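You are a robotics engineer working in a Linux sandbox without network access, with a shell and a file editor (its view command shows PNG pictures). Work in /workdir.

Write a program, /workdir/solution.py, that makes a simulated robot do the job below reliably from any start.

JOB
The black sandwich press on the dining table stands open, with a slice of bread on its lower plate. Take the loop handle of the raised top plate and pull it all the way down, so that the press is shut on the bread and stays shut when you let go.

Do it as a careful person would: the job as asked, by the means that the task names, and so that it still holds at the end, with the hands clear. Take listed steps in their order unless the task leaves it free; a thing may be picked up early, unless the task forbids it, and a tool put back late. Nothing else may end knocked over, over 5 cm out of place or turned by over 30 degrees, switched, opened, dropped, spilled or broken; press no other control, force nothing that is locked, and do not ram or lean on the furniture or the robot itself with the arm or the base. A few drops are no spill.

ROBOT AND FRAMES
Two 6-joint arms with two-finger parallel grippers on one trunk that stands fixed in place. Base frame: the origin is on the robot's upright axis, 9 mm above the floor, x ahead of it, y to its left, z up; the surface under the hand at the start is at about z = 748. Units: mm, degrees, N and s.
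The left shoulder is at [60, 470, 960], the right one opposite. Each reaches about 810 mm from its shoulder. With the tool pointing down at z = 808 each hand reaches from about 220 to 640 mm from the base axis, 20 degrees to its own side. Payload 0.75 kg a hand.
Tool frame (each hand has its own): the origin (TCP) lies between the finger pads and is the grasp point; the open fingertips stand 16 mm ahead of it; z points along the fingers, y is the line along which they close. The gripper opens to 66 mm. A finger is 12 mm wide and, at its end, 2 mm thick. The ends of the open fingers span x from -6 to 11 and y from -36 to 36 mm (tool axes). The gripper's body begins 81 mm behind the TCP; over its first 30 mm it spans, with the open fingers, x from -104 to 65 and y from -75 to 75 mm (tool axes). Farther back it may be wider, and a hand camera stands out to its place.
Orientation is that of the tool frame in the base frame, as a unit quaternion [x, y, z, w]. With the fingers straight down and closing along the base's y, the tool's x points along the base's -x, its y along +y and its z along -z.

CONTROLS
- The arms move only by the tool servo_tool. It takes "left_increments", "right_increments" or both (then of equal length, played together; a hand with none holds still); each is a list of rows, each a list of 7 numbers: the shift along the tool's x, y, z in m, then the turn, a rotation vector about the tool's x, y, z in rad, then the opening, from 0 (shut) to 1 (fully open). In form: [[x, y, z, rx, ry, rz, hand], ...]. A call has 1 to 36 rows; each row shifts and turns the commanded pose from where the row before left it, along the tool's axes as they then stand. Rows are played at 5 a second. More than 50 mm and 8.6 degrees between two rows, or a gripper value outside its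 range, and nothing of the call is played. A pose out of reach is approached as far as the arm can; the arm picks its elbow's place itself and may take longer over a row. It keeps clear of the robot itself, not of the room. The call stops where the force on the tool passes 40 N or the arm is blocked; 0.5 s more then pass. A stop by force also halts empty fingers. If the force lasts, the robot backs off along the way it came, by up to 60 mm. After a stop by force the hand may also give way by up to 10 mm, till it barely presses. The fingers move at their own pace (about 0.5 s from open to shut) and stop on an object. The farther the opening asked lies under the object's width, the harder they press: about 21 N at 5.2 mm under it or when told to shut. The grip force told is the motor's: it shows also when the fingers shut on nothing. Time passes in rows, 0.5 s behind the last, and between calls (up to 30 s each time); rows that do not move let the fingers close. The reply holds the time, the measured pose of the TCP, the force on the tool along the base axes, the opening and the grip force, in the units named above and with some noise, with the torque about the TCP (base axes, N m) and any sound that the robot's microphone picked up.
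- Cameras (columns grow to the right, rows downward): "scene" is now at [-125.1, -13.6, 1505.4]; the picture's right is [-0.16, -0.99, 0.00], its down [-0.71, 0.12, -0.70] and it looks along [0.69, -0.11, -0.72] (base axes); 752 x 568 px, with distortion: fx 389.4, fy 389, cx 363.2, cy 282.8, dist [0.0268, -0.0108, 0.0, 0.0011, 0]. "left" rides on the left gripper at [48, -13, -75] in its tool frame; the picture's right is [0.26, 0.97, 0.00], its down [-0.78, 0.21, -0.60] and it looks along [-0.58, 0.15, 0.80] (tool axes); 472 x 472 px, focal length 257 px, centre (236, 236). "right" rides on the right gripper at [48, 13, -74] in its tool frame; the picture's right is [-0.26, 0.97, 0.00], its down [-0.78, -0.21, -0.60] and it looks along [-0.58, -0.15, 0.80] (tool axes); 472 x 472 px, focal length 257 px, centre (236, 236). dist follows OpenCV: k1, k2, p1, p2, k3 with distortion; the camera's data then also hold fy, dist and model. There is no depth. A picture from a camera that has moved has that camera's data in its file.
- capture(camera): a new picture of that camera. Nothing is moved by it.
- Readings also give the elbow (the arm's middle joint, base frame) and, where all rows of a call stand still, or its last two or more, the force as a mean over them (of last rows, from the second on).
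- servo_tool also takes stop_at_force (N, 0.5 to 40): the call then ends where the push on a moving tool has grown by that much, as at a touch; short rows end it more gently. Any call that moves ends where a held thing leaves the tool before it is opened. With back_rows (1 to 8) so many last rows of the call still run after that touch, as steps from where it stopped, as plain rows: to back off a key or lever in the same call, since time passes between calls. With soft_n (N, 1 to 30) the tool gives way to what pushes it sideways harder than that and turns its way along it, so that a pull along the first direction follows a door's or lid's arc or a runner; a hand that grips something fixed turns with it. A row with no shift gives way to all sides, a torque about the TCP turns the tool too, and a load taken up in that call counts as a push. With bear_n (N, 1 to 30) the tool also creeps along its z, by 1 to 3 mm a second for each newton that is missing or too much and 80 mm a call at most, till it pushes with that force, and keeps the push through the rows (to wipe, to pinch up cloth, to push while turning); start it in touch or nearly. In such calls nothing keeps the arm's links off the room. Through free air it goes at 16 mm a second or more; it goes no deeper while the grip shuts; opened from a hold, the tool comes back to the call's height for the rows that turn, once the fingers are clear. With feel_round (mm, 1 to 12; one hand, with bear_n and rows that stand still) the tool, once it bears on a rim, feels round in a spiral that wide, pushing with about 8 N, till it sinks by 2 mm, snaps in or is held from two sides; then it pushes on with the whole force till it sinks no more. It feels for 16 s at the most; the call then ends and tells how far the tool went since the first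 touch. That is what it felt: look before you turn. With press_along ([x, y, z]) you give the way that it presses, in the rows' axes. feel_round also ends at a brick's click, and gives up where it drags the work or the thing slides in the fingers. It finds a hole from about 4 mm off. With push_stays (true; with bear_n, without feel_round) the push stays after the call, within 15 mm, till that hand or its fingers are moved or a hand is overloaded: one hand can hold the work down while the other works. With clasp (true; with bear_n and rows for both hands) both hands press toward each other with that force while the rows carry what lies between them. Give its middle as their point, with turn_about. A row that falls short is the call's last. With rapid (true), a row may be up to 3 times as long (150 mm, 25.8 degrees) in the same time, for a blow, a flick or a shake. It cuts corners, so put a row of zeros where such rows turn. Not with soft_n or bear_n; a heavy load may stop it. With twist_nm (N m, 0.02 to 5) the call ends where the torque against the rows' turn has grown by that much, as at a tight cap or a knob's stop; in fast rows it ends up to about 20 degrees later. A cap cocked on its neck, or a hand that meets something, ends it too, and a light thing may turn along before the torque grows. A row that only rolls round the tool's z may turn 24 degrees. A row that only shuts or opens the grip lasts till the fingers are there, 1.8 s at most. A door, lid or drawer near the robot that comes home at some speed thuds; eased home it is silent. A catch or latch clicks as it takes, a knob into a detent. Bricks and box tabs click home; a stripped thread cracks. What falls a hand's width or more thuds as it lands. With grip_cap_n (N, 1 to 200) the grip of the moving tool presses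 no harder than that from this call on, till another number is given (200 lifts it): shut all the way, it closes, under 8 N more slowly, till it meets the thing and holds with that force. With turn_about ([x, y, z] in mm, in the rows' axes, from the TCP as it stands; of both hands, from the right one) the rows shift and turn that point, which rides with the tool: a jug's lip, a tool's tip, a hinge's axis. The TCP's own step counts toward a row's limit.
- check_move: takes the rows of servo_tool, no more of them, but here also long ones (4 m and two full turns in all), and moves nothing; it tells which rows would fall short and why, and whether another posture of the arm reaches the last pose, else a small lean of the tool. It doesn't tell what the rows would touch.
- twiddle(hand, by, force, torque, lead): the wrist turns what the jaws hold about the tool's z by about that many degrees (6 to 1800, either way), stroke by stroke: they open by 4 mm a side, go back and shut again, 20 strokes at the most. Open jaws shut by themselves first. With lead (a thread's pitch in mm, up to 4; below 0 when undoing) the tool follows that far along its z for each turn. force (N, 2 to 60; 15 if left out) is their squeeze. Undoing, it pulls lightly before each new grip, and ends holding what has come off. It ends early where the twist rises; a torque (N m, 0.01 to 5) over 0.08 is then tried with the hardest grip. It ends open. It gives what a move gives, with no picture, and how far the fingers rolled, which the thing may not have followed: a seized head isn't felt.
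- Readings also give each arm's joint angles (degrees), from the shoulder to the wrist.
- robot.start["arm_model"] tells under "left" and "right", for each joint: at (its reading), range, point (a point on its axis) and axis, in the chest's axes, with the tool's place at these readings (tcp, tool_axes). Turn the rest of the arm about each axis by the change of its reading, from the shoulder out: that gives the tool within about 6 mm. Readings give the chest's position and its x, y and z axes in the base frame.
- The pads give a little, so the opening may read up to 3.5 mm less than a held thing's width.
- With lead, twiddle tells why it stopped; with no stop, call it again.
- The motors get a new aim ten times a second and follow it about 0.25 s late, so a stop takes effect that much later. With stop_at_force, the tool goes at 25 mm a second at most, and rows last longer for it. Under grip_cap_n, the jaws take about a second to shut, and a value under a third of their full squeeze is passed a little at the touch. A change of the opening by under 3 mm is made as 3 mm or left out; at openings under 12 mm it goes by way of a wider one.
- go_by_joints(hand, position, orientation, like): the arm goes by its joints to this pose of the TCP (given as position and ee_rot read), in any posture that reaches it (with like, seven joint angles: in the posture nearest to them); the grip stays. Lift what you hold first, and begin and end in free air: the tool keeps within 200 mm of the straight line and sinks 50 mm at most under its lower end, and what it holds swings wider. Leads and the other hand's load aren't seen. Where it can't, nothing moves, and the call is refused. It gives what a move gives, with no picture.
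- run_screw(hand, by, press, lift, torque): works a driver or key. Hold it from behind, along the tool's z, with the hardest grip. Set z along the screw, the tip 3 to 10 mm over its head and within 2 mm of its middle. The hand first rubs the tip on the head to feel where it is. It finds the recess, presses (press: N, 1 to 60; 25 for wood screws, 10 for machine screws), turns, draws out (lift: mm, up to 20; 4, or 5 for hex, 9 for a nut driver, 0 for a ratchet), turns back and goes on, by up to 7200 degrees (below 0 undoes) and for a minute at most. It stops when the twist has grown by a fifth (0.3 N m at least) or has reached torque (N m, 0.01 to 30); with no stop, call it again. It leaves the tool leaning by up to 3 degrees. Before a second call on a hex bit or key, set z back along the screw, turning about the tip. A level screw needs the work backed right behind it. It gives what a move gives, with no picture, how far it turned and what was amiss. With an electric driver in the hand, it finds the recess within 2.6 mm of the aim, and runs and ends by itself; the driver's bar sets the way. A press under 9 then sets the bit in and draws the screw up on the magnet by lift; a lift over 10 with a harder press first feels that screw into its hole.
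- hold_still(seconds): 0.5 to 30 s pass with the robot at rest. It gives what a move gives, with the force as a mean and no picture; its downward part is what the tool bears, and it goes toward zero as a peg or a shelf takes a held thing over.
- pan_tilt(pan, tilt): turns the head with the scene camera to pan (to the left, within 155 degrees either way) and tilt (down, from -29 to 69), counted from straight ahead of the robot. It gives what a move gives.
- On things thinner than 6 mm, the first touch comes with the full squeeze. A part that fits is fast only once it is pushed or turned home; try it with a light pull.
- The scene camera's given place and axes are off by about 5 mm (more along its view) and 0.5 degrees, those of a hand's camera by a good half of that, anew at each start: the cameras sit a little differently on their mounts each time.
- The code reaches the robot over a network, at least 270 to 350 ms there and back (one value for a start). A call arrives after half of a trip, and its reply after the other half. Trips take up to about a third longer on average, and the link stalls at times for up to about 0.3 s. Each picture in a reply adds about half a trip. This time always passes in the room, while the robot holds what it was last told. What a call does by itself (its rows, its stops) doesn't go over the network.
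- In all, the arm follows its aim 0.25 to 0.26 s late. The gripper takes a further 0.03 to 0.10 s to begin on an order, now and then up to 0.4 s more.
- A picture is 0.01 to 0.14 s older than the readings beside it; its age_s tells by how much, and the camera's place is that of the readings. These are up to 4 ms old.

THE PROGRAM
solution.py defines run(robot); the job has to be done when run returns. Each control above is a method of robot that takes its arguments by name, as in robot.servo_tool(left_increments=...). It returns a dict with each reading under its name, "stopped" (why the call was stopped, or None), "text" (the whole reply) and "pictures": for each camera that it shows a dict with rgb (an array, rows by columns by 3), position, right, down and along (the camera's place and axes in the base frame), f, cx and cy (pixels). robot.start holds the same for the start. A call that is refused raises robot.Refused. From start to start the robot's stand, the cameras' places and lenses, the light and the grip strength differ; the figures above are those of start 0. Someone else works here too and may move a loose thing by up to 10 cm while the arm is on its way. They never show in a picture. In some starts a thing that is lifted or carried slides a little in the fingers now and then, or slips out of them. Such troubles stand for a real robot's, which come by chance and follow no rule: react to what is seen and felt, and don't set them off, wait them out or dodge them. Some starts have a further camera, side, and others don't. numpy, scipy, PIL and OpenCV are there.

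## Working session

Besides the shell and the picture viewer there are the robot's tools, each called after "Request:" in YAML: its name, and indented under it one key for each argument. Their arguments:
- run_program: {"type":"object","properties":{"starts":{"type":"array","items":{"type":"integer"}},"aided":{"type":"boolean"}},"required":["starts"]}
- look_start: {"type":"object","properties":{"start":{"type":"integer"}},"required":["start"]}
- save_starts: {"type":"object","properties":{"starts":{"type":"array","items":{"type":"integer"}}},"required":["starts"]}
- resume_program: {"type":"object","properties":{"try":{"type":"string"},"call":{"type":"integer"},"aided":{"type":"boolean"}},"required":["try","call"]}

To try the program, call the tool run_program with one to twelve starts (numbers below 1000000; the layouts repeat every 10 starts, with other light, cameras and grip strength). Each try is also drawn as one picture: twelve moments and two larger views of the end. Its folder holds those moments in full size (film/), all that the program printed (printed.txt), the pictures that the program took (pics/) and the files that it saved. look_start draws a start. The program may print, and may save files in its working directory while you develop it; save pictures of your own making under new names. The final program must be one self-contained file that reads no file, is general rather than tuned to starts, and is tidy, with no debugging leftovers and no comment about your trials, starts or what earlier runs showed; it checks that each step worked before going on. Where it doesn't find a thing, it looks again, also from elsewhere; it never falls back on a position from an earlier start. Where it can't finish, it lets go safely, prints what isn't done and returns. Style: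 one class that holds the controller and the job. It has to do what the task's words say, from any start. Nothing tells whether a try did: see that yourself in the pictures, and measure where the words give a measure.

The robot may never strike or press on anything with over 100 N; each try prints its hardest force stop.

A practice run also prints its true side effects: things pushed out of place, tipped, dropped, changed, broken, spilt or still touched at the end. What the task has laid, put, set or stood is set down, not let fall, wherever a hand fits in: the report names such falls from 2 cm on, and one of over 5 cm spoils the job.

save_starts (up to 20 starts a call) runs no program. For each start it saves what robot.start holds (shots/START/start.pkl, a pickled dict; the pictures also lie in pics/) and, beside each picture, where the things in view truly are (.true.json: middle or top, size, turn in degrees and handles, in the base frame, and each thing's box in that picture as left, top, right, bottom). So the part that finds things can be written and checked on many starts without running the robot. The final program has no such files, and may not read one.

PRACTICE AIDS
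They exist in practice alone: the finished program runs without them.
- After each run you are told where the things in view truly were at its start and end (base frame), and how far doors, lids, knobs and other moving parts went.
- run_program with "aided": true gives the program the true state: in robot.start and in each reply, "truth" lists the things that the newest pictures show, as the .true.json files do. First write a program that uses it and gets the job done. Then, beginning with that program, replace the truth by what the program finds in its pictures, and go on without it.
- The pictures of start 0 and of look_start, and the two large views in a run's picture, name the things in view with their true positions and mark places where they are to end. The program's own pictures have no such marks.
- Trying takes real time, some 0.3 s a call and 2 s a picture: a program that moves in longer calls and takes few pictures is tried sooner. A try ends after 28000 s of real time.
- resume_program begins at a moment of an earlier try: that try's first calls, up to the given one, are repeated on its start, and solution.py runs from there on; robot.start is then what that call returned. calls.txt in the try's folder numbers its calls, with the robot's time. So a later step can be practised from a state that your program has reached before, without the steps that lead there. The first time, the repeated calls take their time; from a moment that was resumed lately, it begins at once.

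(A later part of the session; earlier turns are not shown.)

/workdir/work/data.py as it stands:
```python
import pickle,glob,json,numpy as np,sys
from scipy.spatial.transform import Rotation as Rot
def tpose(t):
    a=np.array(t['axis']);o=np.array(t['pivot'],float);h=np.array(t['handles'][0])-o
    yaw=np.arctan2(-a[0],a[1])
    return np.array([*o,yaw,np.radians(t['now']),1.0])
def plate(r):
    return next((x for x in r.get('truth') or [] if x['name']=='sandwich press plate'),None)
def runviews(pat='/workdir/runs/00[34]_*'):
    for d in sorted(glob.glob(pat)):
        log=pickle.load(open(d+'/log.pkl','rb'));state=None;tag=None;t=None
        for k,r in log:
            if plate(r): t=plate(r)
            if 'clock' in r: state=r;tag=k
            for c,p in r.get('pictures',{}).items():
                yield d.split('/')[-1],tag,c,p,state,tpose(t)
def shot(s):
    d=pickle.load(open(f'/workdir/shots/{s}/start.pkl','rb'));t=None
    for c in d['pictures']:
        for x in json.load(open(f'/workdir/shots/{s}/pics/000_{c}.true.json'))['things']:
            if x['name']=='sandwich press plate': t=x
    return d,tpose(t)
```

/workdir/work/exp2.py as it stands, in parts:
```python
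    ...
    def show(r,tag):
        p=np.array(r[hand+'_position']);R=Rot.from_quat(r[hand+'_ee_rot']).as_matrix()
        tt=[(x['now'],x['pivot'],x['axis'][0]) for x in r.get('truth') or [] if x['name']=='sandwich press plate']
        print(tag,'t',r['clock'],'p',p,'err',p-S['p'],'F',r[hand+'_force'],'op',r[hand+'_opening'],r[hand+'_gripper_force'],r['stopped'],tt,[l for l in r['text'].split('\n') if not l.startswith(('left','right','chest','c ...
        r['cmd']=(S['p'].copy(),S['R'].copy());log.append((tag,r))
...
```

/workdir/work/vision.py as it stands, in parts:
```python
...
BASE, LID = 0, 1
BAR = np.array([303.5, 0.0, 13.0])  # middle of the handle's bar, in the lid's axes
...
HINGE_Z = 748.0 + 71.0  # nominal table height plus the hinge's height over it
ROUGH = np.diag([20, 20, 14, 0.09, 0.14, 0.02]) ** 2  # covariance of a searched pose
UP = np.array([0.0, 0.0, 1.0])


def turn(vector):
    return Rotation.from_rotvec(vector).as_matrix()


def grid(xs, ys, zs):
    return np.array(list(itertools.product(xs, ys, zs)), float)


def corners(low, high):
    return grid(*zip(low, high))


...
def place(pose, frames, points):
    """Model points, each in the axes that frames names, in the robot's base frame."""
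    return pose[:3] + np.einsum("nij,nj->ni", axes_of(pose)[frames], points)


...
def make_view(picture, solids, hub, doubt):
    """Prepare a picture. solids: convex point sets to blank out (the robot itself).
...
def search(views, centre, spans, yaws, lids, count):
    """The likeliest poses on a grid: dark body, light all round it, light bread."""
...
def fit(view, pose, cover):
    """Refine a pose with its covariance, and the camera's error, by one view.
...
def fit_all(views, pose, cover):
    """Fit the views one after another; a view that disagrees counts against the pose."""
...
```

```bash
cd /workdir/work; cat > control.py <<'E'


def locate(views):
    """Search the whole table: with the room's cameras together, then with each view alone."""
    room = [name for name in views if name not in SIDES]
    yaws = np.radians(np.arange(-80, 81, 8))
    for names in [room] + [[name] for name in views if [name] != room]:
        leading = [views[name] for name in names]
        ordered = leading + [view for name, view in views.items() if name not in names]
        cover = ROUGH + np.diag([35, 35, 0, 0.05, 0, 0]) ** 2 * (names[0] in SIDES)
        results = [fit_all(ordered, pose, cover)
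                   for lids in np.radians([[100, 85, 70, 55], [40, 27, 14, 1]])
                   for pose in search(leading, (620, 0, HINGE_Z), (330, 1200), yaws, lids, 8)]
        if results:
            best = max(results, key=lambda result: result["score"])
            x, y, _, yaw, lid, _ = best["pose"]
            again = fit_all(ordered, np.array([x, y, HINGE_Z, yaw, lid, 1.0]), cover)
            best = max(best, again, key=lambda result: result["score"])
            if best["score"] > 100 and best["match"] > 0.6:
                return best
    return None


def shoulder_of(hand):
    return SHOULDER * [1, SIDES[hand], 1]


def tool_of(readings, hand):
    """The measured place and axes (as columns) of a hand's tool."""
    return np.array(readings[hand + "_position"]), Rotation.from_quat(readings[hand + "_ee_rot"]).as_matrix()


def robot_solids(readings, camera, eye):
    """Convex point sets that cover the parts of the robot which a camera may see."""
    ball = grid(*[(-1, 0, 1)] * 3)
    ball /= np.maximum(np.linalg.norm(ball, axis=1), 1)[:, None]
    solids = [grid(np.linspace(-270, 170, 12), np.linspace(-620, 620, 25), (833,))]
    if np.linalg.norm(eye - HEAD) > 200:
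        solids += [corners((-225, -35, 833), (-155, 35, 1500)), HEAD + 110 * ball]
    for hand in SIDES:
        position, axes = tool_of(readings, hand)
        gap = readings[hand + "_opening"] / 2
        finger = np.vstack([corners((-8, gap - 2, 18), (13, gap + 5, 18)),
                            corners((-20, gap - 2, -60), (28, gap + 30, -60))])
        pieces = [finger, finger * [1, -1, 1]]
        if hand != camera:
            pieces += [corners((-45, -80, -115), (45, 80, -60)), corners((-115, -35, -160), (45, 35, -85))]
            shoulder, elbow = shoulder_of(hand), np.array(readings[hand + "_elbow"])
            joints = [shoulder - 110 * UP, shoulder, elbow, position - WRIST * axes[:, 2], position - 100 * axes[:, 2]]
            for start, end, radius in zip(joints, joints[1:], (80, 45, 55, 55)):
                solids.append(np.vstack([start + radius * ball, end + radius * ball]))
            solids.append(elbow + 70 * ball)
        solids += [position + piece @ axes.T for piece in pieces]
    return solids


def handle_pose(pose, hand, skew, lid, depth):
    """The tool's pose with the TCP depth mm past the handle's bar, at this lid angle.

    The fingers close across the bar. They point from the front at a raised lid and
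    from above at a shut one; skew turns them along the bar, to ease the reach.
    """
    pose = np.r_[pose[:4], lid, pose[5]]
    pitch = np.radians(65) - 0.43 * lid
    axes = turn(UP * (pose[3] + np.pi)) @ turn([0, -pitch, 0])
    along, across = axes @ [-np.cos(skew), np.sin(skew), 0], SIDES[hand] * axes[:, 2]
    bar = place(pose, [LID], BAR[None])[0]
    return bar + depth * along, np.column_stack([np.cross(across, along), across, along])


def lookout_pose(hand, bearing):
    """A high pose from which a hand's camera overlooks the table in this direction."""
    heading = turn(UP * bearing)
    return shoulder_of(hand) + heading @ [220, 0, 350], heading @ turn([0, np.radians(145), 0])


class PressCloser:
    """Finds the press, pulls its lid down by the handle and checks that it stays shut.

    A step that does not work raises RuntimeError; the hand then lets go and the job
    begins again from what the cameras show.
    """

    def __init__(self, robot):
        self.robot = robot
        self.readings = robot.start
        self.cameras = [name for name in ("scene", "side", "left", "right") if name in robot.start["pictures"]]
        self.aims = {hand: tool_of(robot.start, hand) for hand in SIDES}  # the commanded poses
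        self.pose = self.cover = None  # the press's pose and its covariance
        self.bias = np.zeros(3)  # the TCP as it is read, less where it truly is
        self.hand, self.skew = None, 0.0
        self.at_handle = False
        self.pressed = False

    def run(self):
        for _ in range(ATTEMPTS):
            try:
                self.let_go()
                self.find_press()
                if not self.pressed or self.pose[4] > SHUT:
                    self.choose_hand()
                    self.take_handle()
                    self.pull_down()
                    self.press_home()
                    self.let_go()
                    self.check_shut()
                print("Done: the press is shut and the hands are clear.")
                return
            except (RuntimeError, self.robot.Refused) as trouble:
                print(f"Setback: {trouble}.")
        try:
            self.let_go()
        except (RuntimeError, self.robot.Refused) as trouble:
            print(f"The hand could not draw back: {trouble}.")
        print("Not done: the press was not seen to be shut.")

    # Moving and looking

    def move(self, hand, poses, opening, step=25.0):
        """Command a hand through these poses, in straight lines, step mm a row at most."""
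        position, axes = self.aims[hand]
        rows = []
        for goal, goal_axes in poses:
            shift, spin = goal - position, Rotation.from_matrix(axes.T @ goal_axes).as_rotvec()
            count = int(np.ceil(max(np.linalg.norm(shift) / step, np.linalg.norm(spin) / np.radians(6), 1)))
            for _ in range(count):
                rows.append(np.r_[axes.T @ shift / count / 1000, spin / count, opening].tolist())
                axes = axes @ turn(spin / count)
            position = goal
        for first in range(0, len(rows), 36):
            self.readings = self.robot.servo_tool(**{hand + "_increments": rows[first:first + 36]})
            if self.readings["stopped"]:
                self.aims[hand] = tool_of(self.readings, hand)
                raise RuntimeError(f"the {hand} arm was stopped ({self.readings['stopped']})")
        self.aims[hand] = position, axes

    def lag(self):
        """How far the working hand's command lies beyond its measured place."""
        return self.aims[self.hand][0] - self.readings[self.hand + "_position"]

    def goal(self, lid, depth):
        position, axes = handle_pose(self.pose, self.hand, self.skew, lid, depth)
        return position + self.bias, axes

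    def approach(self, depth, opening, step=25.0):
        """Go to this depth on the line to the handle, making up for the soft joints' lag."""
        position, axes = self.goal(self.pose[4], depth)
        self.move(self.hand, [(position + np.clip(self.lag(), -10, 10), axes)], opening, step)

    def miss(self, depth):
        """How far the hand is from that place."""
        return np.linalg.norm(self.goal(self.pose[4], depth)[0] - self.readings[self.hand + "_position"])

    def look(self, camera):
        picture = self.robot.capture(camera=camera)["pictures"][camera]
        solids = robot_solids(self.readings, camera, np.array(picture["position"]))
        if camera in SIDES:
            return make_view(picture, solids, self.readings[camera + "_position"], (0.05, 5))
        return make_view(picture, solids, picture["position"], (0.007, 4))

    def track(self):
        """Refine the press's pose by the working hand's camera."""
        found = fit(self.look(self.hand), self.pose, self.cover + DRIFT)
        if not found or found["match"] < 0.55 or found["bar"] < 0.5 or found["surprise"] > 4.5:
            raise RuntimeError("the handle is not where it was seen")
        self.pose, self.cover, self.bias = found["pose"], found["cover"], found["fix"][3:]

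    def check_grip(self):
        opening = self.readings[self.hand + "_opening"]
        if not 8 < opening < 28:
            raise RuntimeError(f"the fingers do not hold the handle (opening {opening:.0f} mm)")

    # The job's steps

    def find_press(self):
        """Look from where the robot stands, then from above in three directions."""
        for bearing in (None, *np.radians([0, -45, 45])):
            if bearing is not None:
                for hand in SIDES:
                    self.move(hand, [lookout_pose(hand, bearing)], 1)
                if "head pan, tilt" in self.readings:
                    self.readings = self.robot.pan_tilt(pan=float(np.degrees(bearing)), tilt=42)
            found = locate({camera: self.look(camera) for camera in self.cameras})
            if found:
                self.pose, self.cover, self.bias = found["pose"], found["cover"], np.zeros(3)
                return
        raise RuntimeError("the press is not in sight")

    def choose_hand(self):
        """Take the hand and skew that reach the handle with the least stretch."""
        def effort(option):
            hand, skew = option
            position, axes = handle_pose(self.pose, hand, skew, self.pose[4], GRIP_DEPTH)
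            stretch = np.linalg.norm(position - WRIST * axes[:, 2] - shoulder_of(hand))
            return stretch + 4 * max(stretch - 580, 0) + 190 * skew ** 2

        hand, self.skew = min(itertools.product(SIDES, np.radians(np.arange(-30, 31, 3))), key=effort)
        if self.hand not in (None, hand):
            self.move(self.hand, [lookout_pose(self.hand, 0.0)], 1)
        self.hand = hand

    def take_handle(self):
        """Close in by stages, looking again at each, and shut the fingers on the bar."""
        self.pressed = False
        self.approach(-200, 1)
        self.track()
        self.at_handle = True
        self.approach(-110, 1)
        self.track()
        for _ in range(4):
            self.approach(-45, 1)
            self.track()
            if self.miss(-45) < 10:
                break
        else:
            raise RuntimeError("the hand does not line up with the handle")
        self.approach(GRIP_DEPTH, 0.8, step=10)
        if self.miss(GRIP_DEPTH) > 14:
            raise RuntimeError("the fingers do not get round the handle")
        self.move(self.hand, [self.aims[self.hand]], 0)
        self.check_grip()

    def pull_down(self):
        """Carry the handle along its arc to just above the shut place."""
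        start, end = self.pose[4], min(self.pose[4], np.radians(3))
        angles = np.linspace(start, end, int(np.ceil((start - end) / np.radians(2.1))) + 1)[1:]
        for first in range(0, len(angles), 12):
            part = angles[first:first + 12]
            self.move(self.hand, [self.goal(lid, GRIP_DEPTH + ROLL * (start - lid)) for lid in part], 0)
            self.check_grip()

    def press_home(self):
        """Lower the handle in short steps until it goes no further under a firm push."""
        for _ in range(16):
            height = self.readings[self.hand + "_position"][2]
            position, axes = self.aims[self.hand]
            self.move(self.hand, [(position - 4 * UP, axes)], 0)
            self.check_grip()
            sunk, push = height - self.readings[self.hand + "_position"][2], self.readings[self.hand + "_force"][2]
            if push > 28 or (push > 14 and sunk < 2):
                self.pressed = True
                return
        raise RuntimeError("the lid's stop was not felt")

    def let_go(self):
        """Take the load off the handle, open the fingers and draw them straight back."""
        if not self.at_handle:
            return
        position, axes = tool_of(self.readings, self.hand)[0], self.aims[self.hand][1]
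        if self.readings[self.hand + "_opening"] < 40:
            self.move(self.hand, [(position, axes)], 0)
            self.move(self.hand, [(position, axes)], 0.7)
        self.move(self.hand, [(position - 70 * axes[:, 2], axes)], 0.7, step=12)
        self.move(self.hand, [(position - 190 * axes[:, 2], axes)], 1)
        self.at_handle = False

    def check_shut(self):
        """With the hand clear, measure the lid's angle in new pictures."""
        views = [self.look(camera) for camera in self.cameras if camera not in SIDES or camera == self.hand]
        pose = np.r_[self.pose[:4], 0.02, self.pose[5]]
        found = fit_all(views[::-1], pose, self.cover + np.diag([12, 12, 0, 0.05, 0.08, 0]) ** 2)
        if found["score"] < 60 or found["match"] < 0.55 or found["pose"][4] > SHUT:
            raise RuntimeError("the lid does not look shut")


def run(robot):
    PressCloser(robot).run()
E
python3 - <<'E'
s=open('vision.py').read()
if 'SIDES' not in s:
    s=s.replace('''UP = np.array([0.0, 0.0, 1.0])
''','''DRIFT = np.diag([4, 4, 2, 0.01, 0.005, 0]) ** 2  # added to the covariance between two looks
UP = np.array([0.0, 0.0, 1.0])

SIDES = {"left": 1, "right": -1}
SHOULDER = np.array([60.0, 470.0, 960.0])  # the left one
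HEAD = np.array([-160.0, 0.0, 1510.0])
WRIST = 200.0  # from the wrist's centre to the TCP

GRIP_DEPTH = 6.0  # how far the TCP goes past the bar
ROLL = 7.0  # how far the bar rolls into the fingers for each rad that the lid turns
SHUT = np.radians(5)  # the most that a lid resting on the bread may measure
ATTEMPTS = 5
''')
    open('vision.py','w').write(s)
E
cat vision.py control.py > full.py
cat > t4.py <<'E'
import sys,os,time;sys.path.insert(0,'/workdir/work')
import full as F
from full import *
from data import *
np.set_printoptions(precision=1,suppress=True,linewidth=220)
cv2.setNumThreads(1)
def mk(c,p,st):
    so=robot_solids(st,c,np.array(p['position']))
    return make_view(p,so,st[c+'_position'],(0.05,5)) if c in SIDES else make_view(p,so,p['position'],(0.007,4))
def perr(a,b): return (a-b)*[1,1,1,57.3,57.3,100]
def bar(pose): return place(pose,[1],BAR[None])[0]
if __name__=='__main__':
  ss=sorted(int(x) for x in os.listdir('../shots'))[int(sys.argv[1])::2]
  for s in ss:
    d,tp=shot(s);t=time.time()
    r=locate({c:mk(c,d['pictures'][c],d) for c in('scene','side','left','right') if c in d['pictures']})
    if not r: print('%3d NONE t%.1f'%(s,time.time()-t));continue
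    print('%3d'%s,'sc %4d m%.2f'%(r['score'],r['match']),'bar err %3d'%np.linalg.norm(bar(r['pose'])-bar(tp)),perr(r['pose'],tp),' '.join('%d/%d'%(f['hits'],f['points']) for v,f in r['fits']),'t%.1f'%(time.time()-t))
E
nproc; (OMP_NUM_THREADS=1 python3 t4.py 0 > a0.txt 2>&1 &  OMP_NUM_THREADS=1 python3 t4.py 1 > a1.txt 2>&1; wait); cat a0.txt a1.txt | sort -n | cut -c1-150
```

```text
2
  0 sc  182 m0.89 bar err  15 [ 5.5 -4.8  0.7 -0.8  1.7 -0.5] 200/225 t2.2
  1 sc  290 m0.80 bar err   6 [-6.4 -0.  -0.2 -0.5  0.1 -0.7] 212/273 118/140 24/32 t3.9
  2 sc  240 m0.90 bar err   5 [-4.4  4.9 -0.1  0.5  0.5 -0.4] 185/198 47/61 29/31 t3.4
  3 sc  390 m0.93 bar err  23 [  7.8  11.2 -14.1   1.    0.6  -0.9] 256/273 126/132 29/36 t3.8
  4 sc  508 m0.89 bar err   8 [-1.9  1.5 -6.7 -0.4  0.7 -0.2] 164/184 167/187 223/248 t4.3
  5 sc  205 m0.62 bar err   7 [-1.  -5.2 -5.4 -0.2  0.1  0.5] 102/201 74/143 186/242 t4.3
  6 sc  372 m0.91 bar err   9 [ 8.9  5.6 -0.7  0.3 -0.3  0.4] 247/269 115/127 36/39 t3.9
  7 sc  215 m0.85 bar err  11 [ 9.2 -0.1 -5.4 -0.3  0.5  1.2] 217/255 28/32 t2.8
  8 sc  413 m0.94 bar err  12 [ 4.7  7.  -9.4  0.2  0.2  0.1] 115/126 123/131 195/204 t4.2
  9 sc  282 m0.74 bar err   4 [-4.2  0.8  3.2  0.   0.1 -1. ] 165/200 174/270 36/37 t4.2
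 10 NONE t8.5
 11 sc  281 m0.88 bar err   5 [ 1.7 -2.8  3.1  0.8  0.3  0.2] 204/215 85/105 22/33 t3.8
 12 sc  372 m0.93 bar err  15 [11.7  5.  -6.9 -0.5  0.3  0.2] 225/249 139/142 29/32 t3.9
 13 sc  202 m0.97 bar err  12 [ 4.1  1.2 -7.5 -0.2  0.8 -0.2] 174/177 33/36 t2.6
 14 sc  512 m0.87 bar err  15 [ 10.3   0.7 -11.3  -0.3   0.3   0.8] 139/164 224/243 211/255 t4.3
 15 sc  292 m0.69 bar err  11 [-12.7  -0.4   2.7  -0.3   1.1  -1.8] 99/130 237/247 t4.5
 16 sc  345 m0.89 bar err   7 [ 2.2 -5.4 -2.4 -0.3  0.5  0.3] 224/259 117/130 39/40 t4.2
 17 sc  207 m0.91 bar err  14 [ 3.7 12.8  2.9  0.9 -0.   1. ] 199/212 23/31 t2.8
 18 sc  360 m0.86 bar err  13 [  7.3  -5.6 -11.9  -0.8  -0.    0.6] 75/98 148/169 183/204 t4.3
 19 sc  252 m0.74 bar err  12 [ 5.7 -3.1 -2.  -0.3  1.1  0. ] 225/305 74/115 38/38 t4.3
 22 sc  139 m0.81 bar err  18 [ 1.1 16.  -4.4  1.4  0.6 -0.2] 144/173 22/31 t2.0
100 sc  376 m0.91 bar err  12 [ 3.6  9.6 -3.8  0.5  0.7  0.2] 260/293 112/121 34/34 t4.1
101 sc  403 m0.90 bar err  14 [-8.8 -7.1 15.2 -0.8  0.6 -1.6] 253/283 163/172 22/33 t4.1
102 sc  137 m0.86 bar err  28 [10.1 24.2 -1.6  0.4  0.7  0.6] 125/151 31/31 t2.1
103 sc  327 m0.83 bar err  14 [ 7.5  5.  -2.3  1.   0.9 -0.3] 246/289 110/141 25/27 t4.0
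104 sc  540 m0.88 bar err  11 [10.9  6.  -7.4  0.1 -0.5  0.8] 235/288 124/136 237/252 t4.7
105 sc  428 m0.83 bar err  18 [-1.7 17.  -8.5 -0.3  1.5 -1.2] 179/256 88/103 231/238 t4.5
106 sc  361 m0.86 bar err  11 [-6.7 -8.2  0.7 -0.7  0.1 -0.2] 266/306 102/125 38/39 t4.4
107 sc  268 m0.89 bar err  13 [ 1.5  4.5 -8.6  0.1  1.5 -0.1] 264/296 29/32 t2.8
108 sc  433 m0.88 bar err  14 [ -4.3  -1.4 -13.1   0.2   0.6  -0. ] 162/188 126/147 189/204 t4.3
109 sc  402 m0.93 bar err  16 [  5.1 -11.1  -9.5   0.2   0.1  -0.3] 266/295 120/121 38/39 t3.9
110 sc  234 m0.86 bar err  18 [ 1.6 14.7 -7.1 -0.3  0.6 -1. ] 240/275 24/31 t2.6
111 sc  377 m0.90 bar err   6 [-6.1  5.7 -0.7  0.2  0.8 -0.2] 261/298 116/127 34/34 t3.8
112 sc  368 m0.94 bar err  20 [  2.  -19.4   5.9  -0.5   0.3  -2.1] 262/278 96/102 28/31 t4.0
113 sc  310 m0.89 bar err  12 [-0.3 -9.4 -4.1 -0.4  0.1 -1.1] 260/275 40/64 38/39 t3.9
114 sc  481 m0.84 bar err  12 [ -0.8  -2.4 -11.6  -0.7   0.7   0.1] 106/143 209/256 241/263 t4.1
115 sc  362 m0.78 bar err   7 [-2.2 -6.8  5.1  0.6 -1.3 -1.5] 91/156 145/177 215/245 t4.3
116 sc  326 m0.86 bar err  13 [-5.2  8.5  5.3  0.5 -0.6 -0.2] 262/290 71/97 35/40 t4.1
117 sc  188 m0.92 bar err   6 [-7.1  3.3 -4.1 -0.   0.4  0.7] 169/185 31/32 t2.6
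118 sc  387 m0.82 bar err  13 [ -1.    4.3 -12.    0.1   0.9   0.1] 129/148 156/200 170/204 t4.3
119 sc  187 m0.76 bar err  11 [-9.8  6.9  2.8  1.3  0.9 -1.3] 206/280 35/38 t2.8
120 sc  297 m0.90 bar err   8 [-0.7 -4.4 -4.4 -0.1  0.2 -0.7] 215/239 109/123 t3.4
121 sc  134 m0.82 bar err  19 [-20.5   8.9   3.   -0.1   0.7  -1.3] 132/162 28/34 t2.0
122 sc  304 m0.81 bar err   5 [ 3.2 -5.4  3.   0.6 -0.1 -1. ] 172/179 168/244 26/31 t3.9
123 sc  270 m0.78 bar err   6 [ 5.2  0.2 -6.4 -0.  -0.1  0.7] 134/146 166/245 36/38 t4.1
124 sc  394 m0.73 bar err   7 [ 6.   1.  -5.3 -0.3  0.   0.3] 145/215 175/255 208/249 t4.6
125 sc  310 m0.67 bar err  11 [-3.5 -5.1 -5.9 -0.5  0.9 -0.4] 145/252 113/224 220/241 t4.6
126 sc  206 m0.71 bar err   9 [ 5.1  6.  -9.9 -0.1 -0.7  0.5] 180/212 72/94 t3.8
127 sc  398 m0.92 bar err  16 [ -2.7 -17.    4.4  -1.    0.9  -0.8] 279/300 120/132 26/31 t3.9
128 sc  420 m0.89 bar err  13 [ -3.4  -5.7 -11.5  -0.8   0.4   0.5] 107/120 169/197 186/204 t4.2
129 sc  391 m0.89 bar err   9 [-2.3 -7.3  6.4  0.1 -0.  -0.4] 229/263 161/177 37/38 t3.8
130 sc  315 m0.78 bar err  35 [-15.5  -9.9  -4.1   0.4  -3.2  -2.5] 139/213 230/257 23/32 t4.0
131 sc  290 m0.88 bar err  19 [-3.4 15.2 -5.2  1.   1.8 -1.2] 216/241 80/93 26/33 t3.7
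132 sc  104 m0.75 bar err  12 [-9.4  4.1 -8.   1.3  1.3 -0.6] 136/181 t2.1
133 sc  166 m0.73 bar err  15 [12.1 -0.8 -5.4  0.2  0.5  0.3] 130/140 74/146 22/25 t3.4
134 sc  554 m0.93 bar err  13 [14.   2.6 -9.3 -0.2 -0.5  1.4] 117/132 226/242 244/260 t3.9
135 sc  335 m0.78 bar err   5 [-1.5 -5.2 -1.8  0.7 -0.8 -0.7] 100/156 97/144 224/243 t4.0
136 sc  221 m0.68 bar err   8 [ 7.3 -1.2 -1.5 -0.6  0.1  0.4] 81/134 216/264 t3.7
137 sc  197 m0.95 bar err  13 [-12.2   7.7  -2.6   0.4   0.4  -1. ] 178/185 27/31 t2.1
138 sc  389 m0.93 bar err  11 [ -1.7  -5.6 -10.3  -1.    0.1   0.5] 83/94 124/138 203/207 t3.5
139 sc  318 m0.87 bar err  11 [12.1 -1.  -3.3  0.1 -0.3  0.3] 238/250 79/120 39/39 t3.7
140 sc  265 m0.88 bar err  19 [ 12.1 -16.5   4.6  -0.1   0.1  -1.5] 260/300 34/35 t2.5
141 sc  434 m0.93 bar err   9 [-5.9 -4.3 -3.9 -0.1  1.3 -1.1] 273/290 166/174 21/33 t3.9
142 NONE t6.9
143 sc  286 m0.95 bar err  10 [ 2.9  3.2 -8.   0.3  0.7  0.4] 180/193 92/96 26/26 t3.4
144 sc  560 m0.92 bar err   7 [ 6.2  4.5 -5.3 -0.4 -0.3  0.6] 226/270 126/131 246/250 t4.3
145 sc  336 m0.72 bar err  10 [ 7.2 -9.9 -5.1  0.4 -0.5  0.6] 144/252 88/145 228/239 t4.3
146 sc  306 m0.81 bar err  10 [ 8.6 -7.1  0.1 -0.4 -0.4  0. ] 235/291 101/124 31/39 t4.2
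147 sc  155 m0.85 bar err  16 [14.1  8.1 -4.9 -0.2 -0.1  0. ] 160/179 18/31 t2.4
148 sc  418 m0.86 bar err  18 [ -1.2  -4.6 -16.1  -0.9   0.8   0.1] 117/140 171/203 182/201 t4.0
149 sc  117 m0.80 bar err  16 [ 9.4 13.5  0.3  0.1 -0.  -0.4] 106/141 37/38 t2.8
150 sc  251 m0.78 bar err  20 [-12.8  -9.1  -0.8  -0.3  -0.8  -1.6] 163/217 127/152 22/29 t3.8
151 sc  273 m0.91 bar err  15 [-15.5  -0.3  -5.3   0.4   0.4  -0.4] 173/192 89/95 31/34 t3.2
152 sc  265 m0.89 bar err  23 [ -5.4  16.7 -12.1   0.8   0.1  -0.6] 129/145 161/180 t3.1
153 sc  168 m0.89 bar err  17 [-0.4  4.4 -9.1  0.8  1.1 -1.8] 147/170 38/39 t2.2
154 sc  491 m0.86 bar err   9 [ 3.7  8.2 -2.5  0.3 -0.2  0.1] 166/219 167/183 224/248 t4.2
155 sc  455 m0.88 bar err   9 [-9.8 -0.8  3.5 -0.   0.7 -2.2] 94/108 187/223 224/245 t4.2
156 sc  221 m0.71 bar err  16 [-3.5 15.4  1.7  0.1 -0.1 -0.2] 147/184 132/163 t3.9
157 sc  184 m0.92 bar err  12 [-7.  11.1 -3.   0.9  0.5 -0.6] 169/181 27/31 t2.5
158 sc  261 m0.85 bar err  18 [  0.2   1.5 -15.8  -0.3   2.    0.9] 128/149 171/204 t3.0
159 sc  139 m0.82 bar err  17 [ 15.8 -10.4  -0.1   0.2  -0.3   0.3] 129/165 36/37 t2.7
160 sc  424 m0.93 bar err  11 [-4.9 -9.7  9.3 -0.5  0.8 -1.9] 266/289 163/170 21/27 t3.9
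161 sc  202 m0.88 bar err  25 [ 6.5 19.1 -8.6  2.1  0.3 -0.7] 149/164 52/59 24/34 t3.4
162 sc  123 m0.77 bar err  30 [12.6 23.8 -4.6  0.5  1.1  0.5] 140/171 16/31 t2.2
163 sc  167 m0.91 bar err  24 [22.2 -6.9 -5.5  1.   0.1 -0.7] 180/198 t2.2
164 sc  518 m0.90 bar err  15 [  9.1  -2.9 -11.7  -0.6   0.2   0.5] 151/175 166/183 243/261 t4.1
165 sc  470 m0.85 bar err   5 [-2.3  2.5 -3.5 -0.5 -0.1 -0.1] 178/254 129/140 232/243 t4.4
166 sc  359 m0.84 bar err  15 [-3.2 14.1  2.6 -0.1 -0.5 -0.1] 224/254 143/152 50/93 t4.0
167 sc  210 m0.71 bar err   5 [ 5.8 -5.4  1.  -0.7 -0.6 -0.5] 130/193 145/195 22/32 t4.2
168 sc  381 m0.87 bar err  15 [  6.5   3.5 -13.9  -0.    0.2   0.4] 129/152 113/136 184/202 t4.0
169 sc  235 m0.72 bar err   5 [ 0.7 -0.6  0.9  0.1  0.9 -0.6] 223/305 65/108 36/37 t4.0
170 sc  286 m0.79 bar err  17 [  0.6   9.1 -10.7   0.3   1.4  -0.1] 216/287 112/125 24/34 t3.7
171 sc  463 m0.91 bar err  14 [-20.1  -0.2   6.5  -0.3   1.4  -1.3] 228/253 245/268 27/31 t3.9
172 sc  264 m0.76 bar err   9 [-10.9  -2.9  -0.2   0.3   0.8  -1. ] 131/169 182/244 26/32 t3.9
173 sc  147 m0.65 bar err  14 [ 14.7 -11.9  -7.4   1.5  -3.3  -1.9] 115/221 123/147 t3.5
174 sc  525 m0.91 bar err  14 [  4.9  -2.4 -11.   -0.3   0.7   0.1] 160/167 148/189 258/268 t4.1
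175 sc  334 m0.74 bar err   9 [-11.5   1.3   4.   -0.9   1.6  -1.7] 166/254 71/100 206/244 t4.3
176 sc  306 m0.81 bar err  15 [-2.5 15.7  2.  -0.4 -0.3 -0.7] 227/250 95/122 45/82 t3.8
177 sc  176 m0.84 bar err  15 [-14.4  -9.4   1.7  -0.    0.4  -1.4] 178/211 26/32 t2.6
178 sc  352 m0.85 bar err  17 [  0.2   6.5 -17.4   0.6   1.    0.6] 105/119 126/155 173/203 t3.9
```

```bash
cd /workdir/work; cat > dbg.py <<'E'


import pickle
np.set_printoptions(precision=1, suppress=True, linewidth=220)
LOG = []
_fit_all = fit_all
DEG = [1, 1, 1, 57.3, 57.3, 100]


class Dbg(PressCloser):
    def move(self, hand, poses, opening, step=25.0):
        import inspect
        try:
            super().move(hand, poses, opening, step)
        finally:
            r = self.readings
            LOG.append(("move", r))
            extra = [l for l in r["text"].split("\n") if not l.startswith(("left", "right", "chest", "clock", "head"))]
            print("  %-12s t%5.1f" % (inspect.stack()[1].function, r["clock"]), hand[0], np.array(r[hand + "_position"]), "lag", self.aims[hand][0] - r[hand + "_position"],
                  "F", r[hand + "_force"], "op", r[hand + "_opening"], r["stopped"] or "", extra or "")

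    def look(self, camera):
        v = super().look(camera)
        LOG.append(("look " + camera, {k: v[k] for k in v if k not in ("light", "dark", "free")}))
        return v

    def track(self):
        v = self.look(self.hand)
        f = fit(v, self.pose, self.cover + DRIFT)
        print("  track", f and (f["pose"] * DEG, f["fix"] * np.repeat([57.3, 1], 3), "m%.2f n%d b%.2f s%.1f" % (f["match"], f["hits"], f["bar"], f["surprise"])))
        self.look = lambda c: v
        try:
            super().track()
        finally:
            del self.look

    def find_press(self):
        super().find_press()
        print("  found", self.pose * DEG)

    def choose_hand(self):
        super().choose_hand()
        print("  hand", self.hand, np.degrees(self.skew))

    def check_shut(self):
        global fit_all
        def spy(*a):
            f = _fit_all(*a)
            print("  check", f["pose"] * DEG, "sc %d m%.2f" % (f["score"], f["match"]), ["%d/%d" % (g["hits"], g["points"]) for _, g in f["fits"]])
            return f
        fit_all = spy
        try:
            super().check_shut()
        finally:
            fit_all = _fit_all


def run(robot):
    LOG.append(("start", robot.start))
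    try:
        globals().get("Fault", Dbg)(robot).run()
    finally:
        pickle.dump(LOG, open("log.pkl", "wb"))
E
cat vision.py control.py dbg.py > ../solution.py
```

```text
(no output)
```

Request:
run_program:
  starts: [0,10,142]

```text
start 0: the program ran to its end; ended at 46 s after 29 calls; force stops 0; side effects: none; picture: runs/009_start0/film.png
truly, at the start (base frame, mm): sandwich press plate middle [610.0, -83.0, 954.0], turned to 100.0 degrees (shut 0.0, open 100.0)
truly, at the end (base frame, mm): sandwich press plate middle [425.0, -65.0, 842.0], turned to 0.7 degrees (shut 0.0, open 100.0); sandwich press middle [448.0, -67.0, 781.0], turned -95.0 degrees
truly, parts that move: sandwich press plate turns from 0 (shut) to 100 (open) degrees: 100 at the start, -0 to 100 on the way, 0.7 at the end; sandwich press switch turns from -7 (shut) to 7 (open) degrees: -7 at the start, -7 to -7 on the way, -7 at the end
9.6 -124.7 1179. ] lag [0.3 1.3 3.9] F [-8.0, -11.4, -5.5] op 66.0  
  track (array([566.2, -80.6, 822. ,  -6. , 101.1,  99.2]), array([ 3.5, -0.7, -0.8, -0.9,  0.8, -0.1]), 'm0.80 n130 b0.93 s1.4')
  approach     t 10.8 r [ 533.6 -104.3 1155.3] lag [1.  0.4 2.4] F [-11.0, -11.8, -4.8] op 66.0  
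  track (array([566.4, -81.7, 822.5,  -6. , 101.2,  99.2]), array([ 3.7,  0.1, -0.1,  0.3, -0.6,  0.7]), 'm0.82 n148 b0.96 s1.3')
  approach     t 13.0 r [ 596.6  -97.  1131.5] lag [0.4 0.2 2.7] F [-15.1, -13.3, -4.6] op 66.0  
  track (array([565.1, -82.2, 822.8,  -6.2, 101.1,  99.1]), array([ 3.2, -0.7, -0.9, -1. , -0.1,  0.1]), 'm0.83 n159 b0.82 s1.3')
  approach     t 15.5 r [ 637.7  -85.7 1113.7] lag [ 2.6 -3.   2.5] F [-18.6, -16.7, -5.4] op 53.0  
  take_handle  t 16.7 r [ 638.5  -85.5 1109.8] lag [ 1.8 -3.2  6.4] F [-3.1, -1.7, 0.8] op 18.8  
  pull_down    t 20.0 r [ 519.1  -75.7 1111.2] lag [-7.   1.3  2.1] F [11.1, 9.9, 6.8] op 18.4  
  pull_down    t 23.3 r [ 399.   -64.9 1051.2] lag [-4.3  4.   5.7] F [2.4, 3.2, 4.9] op 17.0  
  pull_down    t 26.5 r [315.8 -56.4 952.3] lag [-6.1  5.5  2. ] F [-0.2, -7.9, 0.0] op 16.4  
  pull_down    t 29.5 r [279.2 -52.6 832.5] lag [-5.1  6.2  3.4] F [-1.1, -2.6, 2.1] op 15.6  
  press_home   t 30.5 r [278.7 -52.5 828.6] lag [-4.6  6.1  3.3] F [0.7, -0.9, 2.9] op 15.4  
  press_home   t 31.5 r [278.4 -52.7 824.9] lag [-4.3  6.3  3. ] F [0.0, -0.8, 5.8] op 15.4  
  press_home   t 32.5 r [278.5 -52.6 822.4] lag [-4.4  6.2  1.5] F [0.0, -1.8, 5.3] op 15.4  
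  press_home   t 33.6 r [278.3 -52.7 819.7] lag [-4.2  6.3  0.2] F [-2.8, -5.1, 8.4] op 15.4  
  press_home   t 34.6 r [278.2 -52.3 817.6] lag [-4.1  5.9 -1.7] F [-3.8, -7.4, 11.0] op 15.4  
  press_home   t 35.6 r [278.4 -52.1 814.9] lag [-4.3  5.7 -3. ] F [-3.2, -7.6, 12.4] op 15.2  
  press_home   t 36.6 r [279.4 -51.1 812.7] lag [-5.3  4.7 -4.8] F [-5.0, -10.3, 15.4] op 15.2  
  press_home   t 37.6 r [279.7 -50.6 812.2] lag [-5.6  4.2 -8.3] F [-4.6, -13.5, 16.6] op 14.8  
  let_go       t 38.7 r [279.3 -50.6 811.8] lag [0.4 0.  0.4] F [-2.6, 4.8, 5.9] op 14.8  
  let_go       t 40.7 r [279.5 -50.7 811.9] lag [0.2 0.1 0.3] F [0.8, -2.3, 0.7] op 45.8  
  let_go       t 42.8 r [249.2 -68.6 860.4] lag [-1.2  3.2 12.4] F [4.1, 11.8, -7.3] op 45.8  
  let_go       t 44.6 r [194.1 -93.2 964. ] lag [-0.5  2.4 12.7] F [1.0, 1.3, -9.5] op 65.8  
  check [572.8 -78.5 820.5  -6.2   0.6 100. ] sc 167 m0.95 ['110/116', '64/68']
Done: the press is shut and the hands are clear.

start 10: the program ran to its end; ended at 75 s after 39 calls; force stops 0; side effects: none; picture: runs/009_start10/film.png
truly, at the start (base frame, mm): sandwich press plate middle [610.0, -83.0, 954.0], turned to 100.0 degrees (shut 0.0, open 100.0)
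truly, at the end (base frame, mm): sandwich press plate middle [423.0, -66.0, 842.0], turned to 0.7 degrees (shut 0.0, open 100.0); sandwich press switch middle [301.0, -167.0, 775.0], turned to -7.0 degrees (shut -7.0, open 7.0); slice of bread middle [428.0, -67.0, 811.0]; sandwich press middle [446.0, -68.0, 781.0], turned -95.0 degrees
truly, parts that move: sandwich press plate turns from 0 (shut) to 100 (open) degrees: 100 at the start, -0 to 100 on the way, 0.7 at the end; sandwich press switch turns from -7 (shut) to 7 (open) degrees: -7 at the start, -7 to -7 on the way, -7 at the end
79. ] lag [2.9 0.6 4.4] F [-9.5, -9.4, -5.8] op 66.0  
  track (array([566. , -89.8, 818. ,  -4.7,  99.9,  99.3]), array([ 3.7, -0.3, -1.2,  0.7,  0.5,  1.7]), 'm0.85 n141 b0.96 s1.5')
  approach     t 40.1 r [ 529.1 -112.7 1155.5] lag [ 4.5 -1.6  3.1] F [-11.2, -10.7, -4.3] op 66.0  
  track (array([567.6, -88.9, 818.7,  -4.7, 100. ,  99.3]), array([ 3.5, -0.2, -0.6,  0.8,  0.4,  0.9]), 'm0.76 n136 b1.00 s1.3')
  approach     t 42.1 r [ 593.  -102.4 1129.4] lag [ 3.4 -1.4  4.3] F [-15.3, -12.1, -4.0] op 66.0  
  track (array([568.3, -86. , 819.1,  -5. , 100. ,  99.3]), array([ 3. , -0.2, -1.9,  0.3,  1.6,  0.6]), 'm0.74 n146 b0.93 s1.4')
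  approach     t 44.9 r [ 640.1  -88.3 1112.3] lag [ 2.  -2.   4.2] F [-18.1, -16.3, -5.6] op 53.0  
  take_handle  t 46.1 r [ 640.6  -88.3 1108.6] lag [ 1.5 -2.   7.9] F [-11.3, -10.5, -0.7] op 18.0  
  pull_down    t 49.3 r [ 516.6  -78.4 1105. ] lag [-4.8  1.3  4.7] F [10.7, 11.5, 7.0] op 16.8  
  pull_down    t 52.5 r [ 402.1  -68.9 1044.2] lag [-6.1  2.7  8.2] F [3.6, 5.1, 3.8] op 15.5  
  pull_down    t 55.7 r [320.  -63.9 949.3] lag [-7.6  5.7  0.9] F [7.4, 4.7, 0.4] op 14.8  
  pull_down    t 58.8 r [282.2 -60.8 829.1] lag [-4.9  6.4  3.8] F [0.1, -3.5, 2.4] op 13.5  
  press_home   t 59.8 r [281.4 -60.9 824.6] lag [-4.1  6.5  4.3] F [-2.3, -8.3, 3.8] op 13.5  
  press_home   t 60.8 r [281.5 -60.9 821.2] lag [-4.2  6.5  3.7] F [-1.5, -1.1, 4.3] op 13.2  
  press_home   t 61.9 r [281.1 -60.7 817.2] lag [-3.8  6.3  3.7] F [-1.1, -2.2, 4.0] op 13.2  
  press_home   t 62.9 r [280.9 -60.6 813.2] lag [-3.6  6.2  3.7] F [-3.7, -6.5, 6.0] op 13.2  
  press_home   t 63.9 r [280.7 -60.8 811.4] lag [-3.4  6.4  1.5] F [-3.3, -3.5, 6.9] op 13.2  
  press_home   t 64.9 r [280.6 -60.4 808.8] lag [-3.3  6.   0.1] F [-5.1, -6.2, 11.2] op 13.2  
  press_home   t 66.0 r [280.9 -60.5 806.4] lag [-3.6  6.1 -1.5] F [-4.4, -9.6, 13.7] op 13.2  
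  press_home   t 67.0 r [280.9 -60.2 805.4] lag [-3.6  5.8 -4.5] F [-6.3, -13.0, 18.4] op 13.2  
  let_go       t 68.0 r [280.7 -60.1 805.1] lag [ 0.2 -0.1  0.3] F [-1.6, 5.8, 8.6] op 13.2  
  let_go       t 70.0 r [280.3 -60.3 804.9] lag [0.6 0.1 0.5] F [-0.7, -2.4, -0.7] op 46.2  
  let_go       t 72.0 r [252.8 -78.2 852.8] lag [-3.3  2.5 13.2] F [3.6, 12.1, -7.9] op 46.2  
  let_go       t 73.8 r [ 196.2 -105.7  956.1] lag [-0.5  3.5 13.8] F [1.8, 0.6, -8.1] op 66.0  
  check [566.1 -80.9 816.4  -4.6   1.7  99.9] sc 96 m0.72 ['77/115', '56/70']
Done: the press is shut and the hands are clear.

start 142: the program ran to its end; ended at 91 s after 46 calls; force stops 0; side effects: none; picture: runs/009_start142/film.png
truly, at the start (base frame, mm): sandwich press plate middle [658.0, -152.0, 955.0], turned to 100.0 degrees (shut 0.0, open 100.0)
truly, at the end (base frame, mm): sandwich press plate middle [469.0, -138.0, 844.0], turned to 0.7 degrees (shut 0.0, open 100.0); sandwich press switch middle [349.0, -241.0, 777.0], turned to -7.0 degrees (shut -7.0, open 7.0); sandwich press middle [492.0, -139.0, 783.0], turned -93.0 degrees
truly, parts that move: sandwich press plate turns from 0 (shut) to 100 (open) degrees: 100 at the start, -0 to 100 on the way, 0.7 at the end; sandwich press switch turns from -7 (shut) to 7 (open) degrees: -7 at the start, -7 to -7 on the way, -7 at the end
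[ 2.9 -0.5  3.5] F [-14.2, -10.8, -6.1] op 66.1  
  track (array([ 604. , -137.8,  829. ,   -4.8,  101.3,   98.8]), array([ 1.2, -0.6,  0.8, -0.4,  0. ,  4.4]), 'm0.58 n110 b0.83 s1.3')
  approach     t 57.6 r [ 633.8 -149.2 1141.2] lag [ 2.1 -1.   3.3] F [-16.8, -13.8, -6.7] op 66.1  
  track (array([ 605.6, -137.8,  830.4,   -4.9,  100.9,   98.9]), array([ 0.9, -2.1, -0.2, -0.3,  0.1,  2.4]), 'm0.61 n121 b0.80 s1.1')
  approach     t 60.2 r [ 681.3 -140.1 1122.9] lag [ 1.  -3.7  3.4] F [-23.1, -17.2, -8.7] op 52.9  
  take_handle  t 61.4 r [ 682.2 -139.6 1118.2] lag [ 0.1 -4.2  8.1] F [-7.2, -4.5, 0.3] op 18.0  
  pull_down    t 64.8 r [ 555.7 -125.8 1113.1] lag [-3.  -5.5  9.3] F [14.4, 14.9, 7.8] op 16.7  
  pull_down    t 68.0 r [ 436.7 -113.  1048.2] lag [-1.1 -7.7 17.7] F [12.9, 18.2, -1.8] op 15.5  
  pull_down    t 71.2 r [ 354.5 -112.5  955.1] lag [-3.5 -0.4  8.5] F [9.4, 12.6, -4.1] op 14.8  
  pull_down    t 74.2 r [ 315.2 -110.   845.4] lag [0.2 0.7 0.2] F [-2.0, 0.9, 3.6] op 13.9  
  press_home   t 75.2 r [ 314.8 -109.7  840.6] lag [0.6 0.4 1. ] F [-2.9, -0.4, 4.4] op 13.9  
  press_home   t 76.2 r [ 314.1 -110.1  836.4] lag [1.3 0.8 1.2] F [-5.1, 0.1, 4.8] op 13.9  
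  press_home   t 77.2 r [ 313.7 -109.8  832.1] lag [1.7 0.5 1.5] F [-3.9, -0.2, 4.7] op 13.9  
  press_home   t 78.2 r [ 313.2 -109.7  827.3] lag [2.2 0.4 2.3] F [-5.9, -1.0, 4.8] op 13.7  
  press_home   t 79.2 r [ 312.8 -109.6  823.4] lag [2.6 0.3 2.2] F [-6.2, -0.6, 5.8] op 13.7  
  press_home   t 80.3 r [ 312.4 -109.5  820. ] lag [3.  0.2 1.6] F [-7.4, -1.7, 6.5] op 13.7  
  press_home   t 81.3 r [ 312.4 -109.2  817.2] lag [ 3.  -0.1  0.4] F [-10.1, -4.7, 8.8] op 13.7  
  press_home   t 82.3 r [ 312.4 -109.1  815.3] lag [ 3.  -0.2 -1.7] F [-8.3, -5.1, 12.0] op 13.7  
  press_home   t 83.2 r [ 312.2 -108.6  812.3] lag [ 3.2 -0.7 -2.7] F [-10.3, -6.9, 13.7] op 13.7  
  press_home   t 84.2 r [ 312.6 -107.9  810.7] lag [ 2.8 -1.4 -5.1] F [-12.8, -6.8, 17.5] op 13.7  
  let_go       t 85.2 r [ 312.5 -107.9  810.7] lag [0.1 0.  0. ] F [-5.4, -5.5, 8.2] op 13.5  
  let_go       t 86.4 r [ 313.9 -107.8  810.7] lag [-1.3 -0.1  0. ] F [-0.7, 1.1, 5.3] op 46.4  
  let_go       t 88.4 r [ 283.4 -120.2  860.9] lag [-2.3  0.4 11.2] F [6.5, 12.3, -6.7] op 46.4  
  let_go       t 90.2 r [ 229.2 -142.8  964. ] lag [-2.   2.5 13.3] F [1.5, 0.2, -8.9] op 65.5  
  check [ 609.6 -129.7  830.4   -3.6   -0.9   98.5] sc 112 m0.82 ['111/120', '22/42']
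Done: the press is shut and the hands are clear.
```

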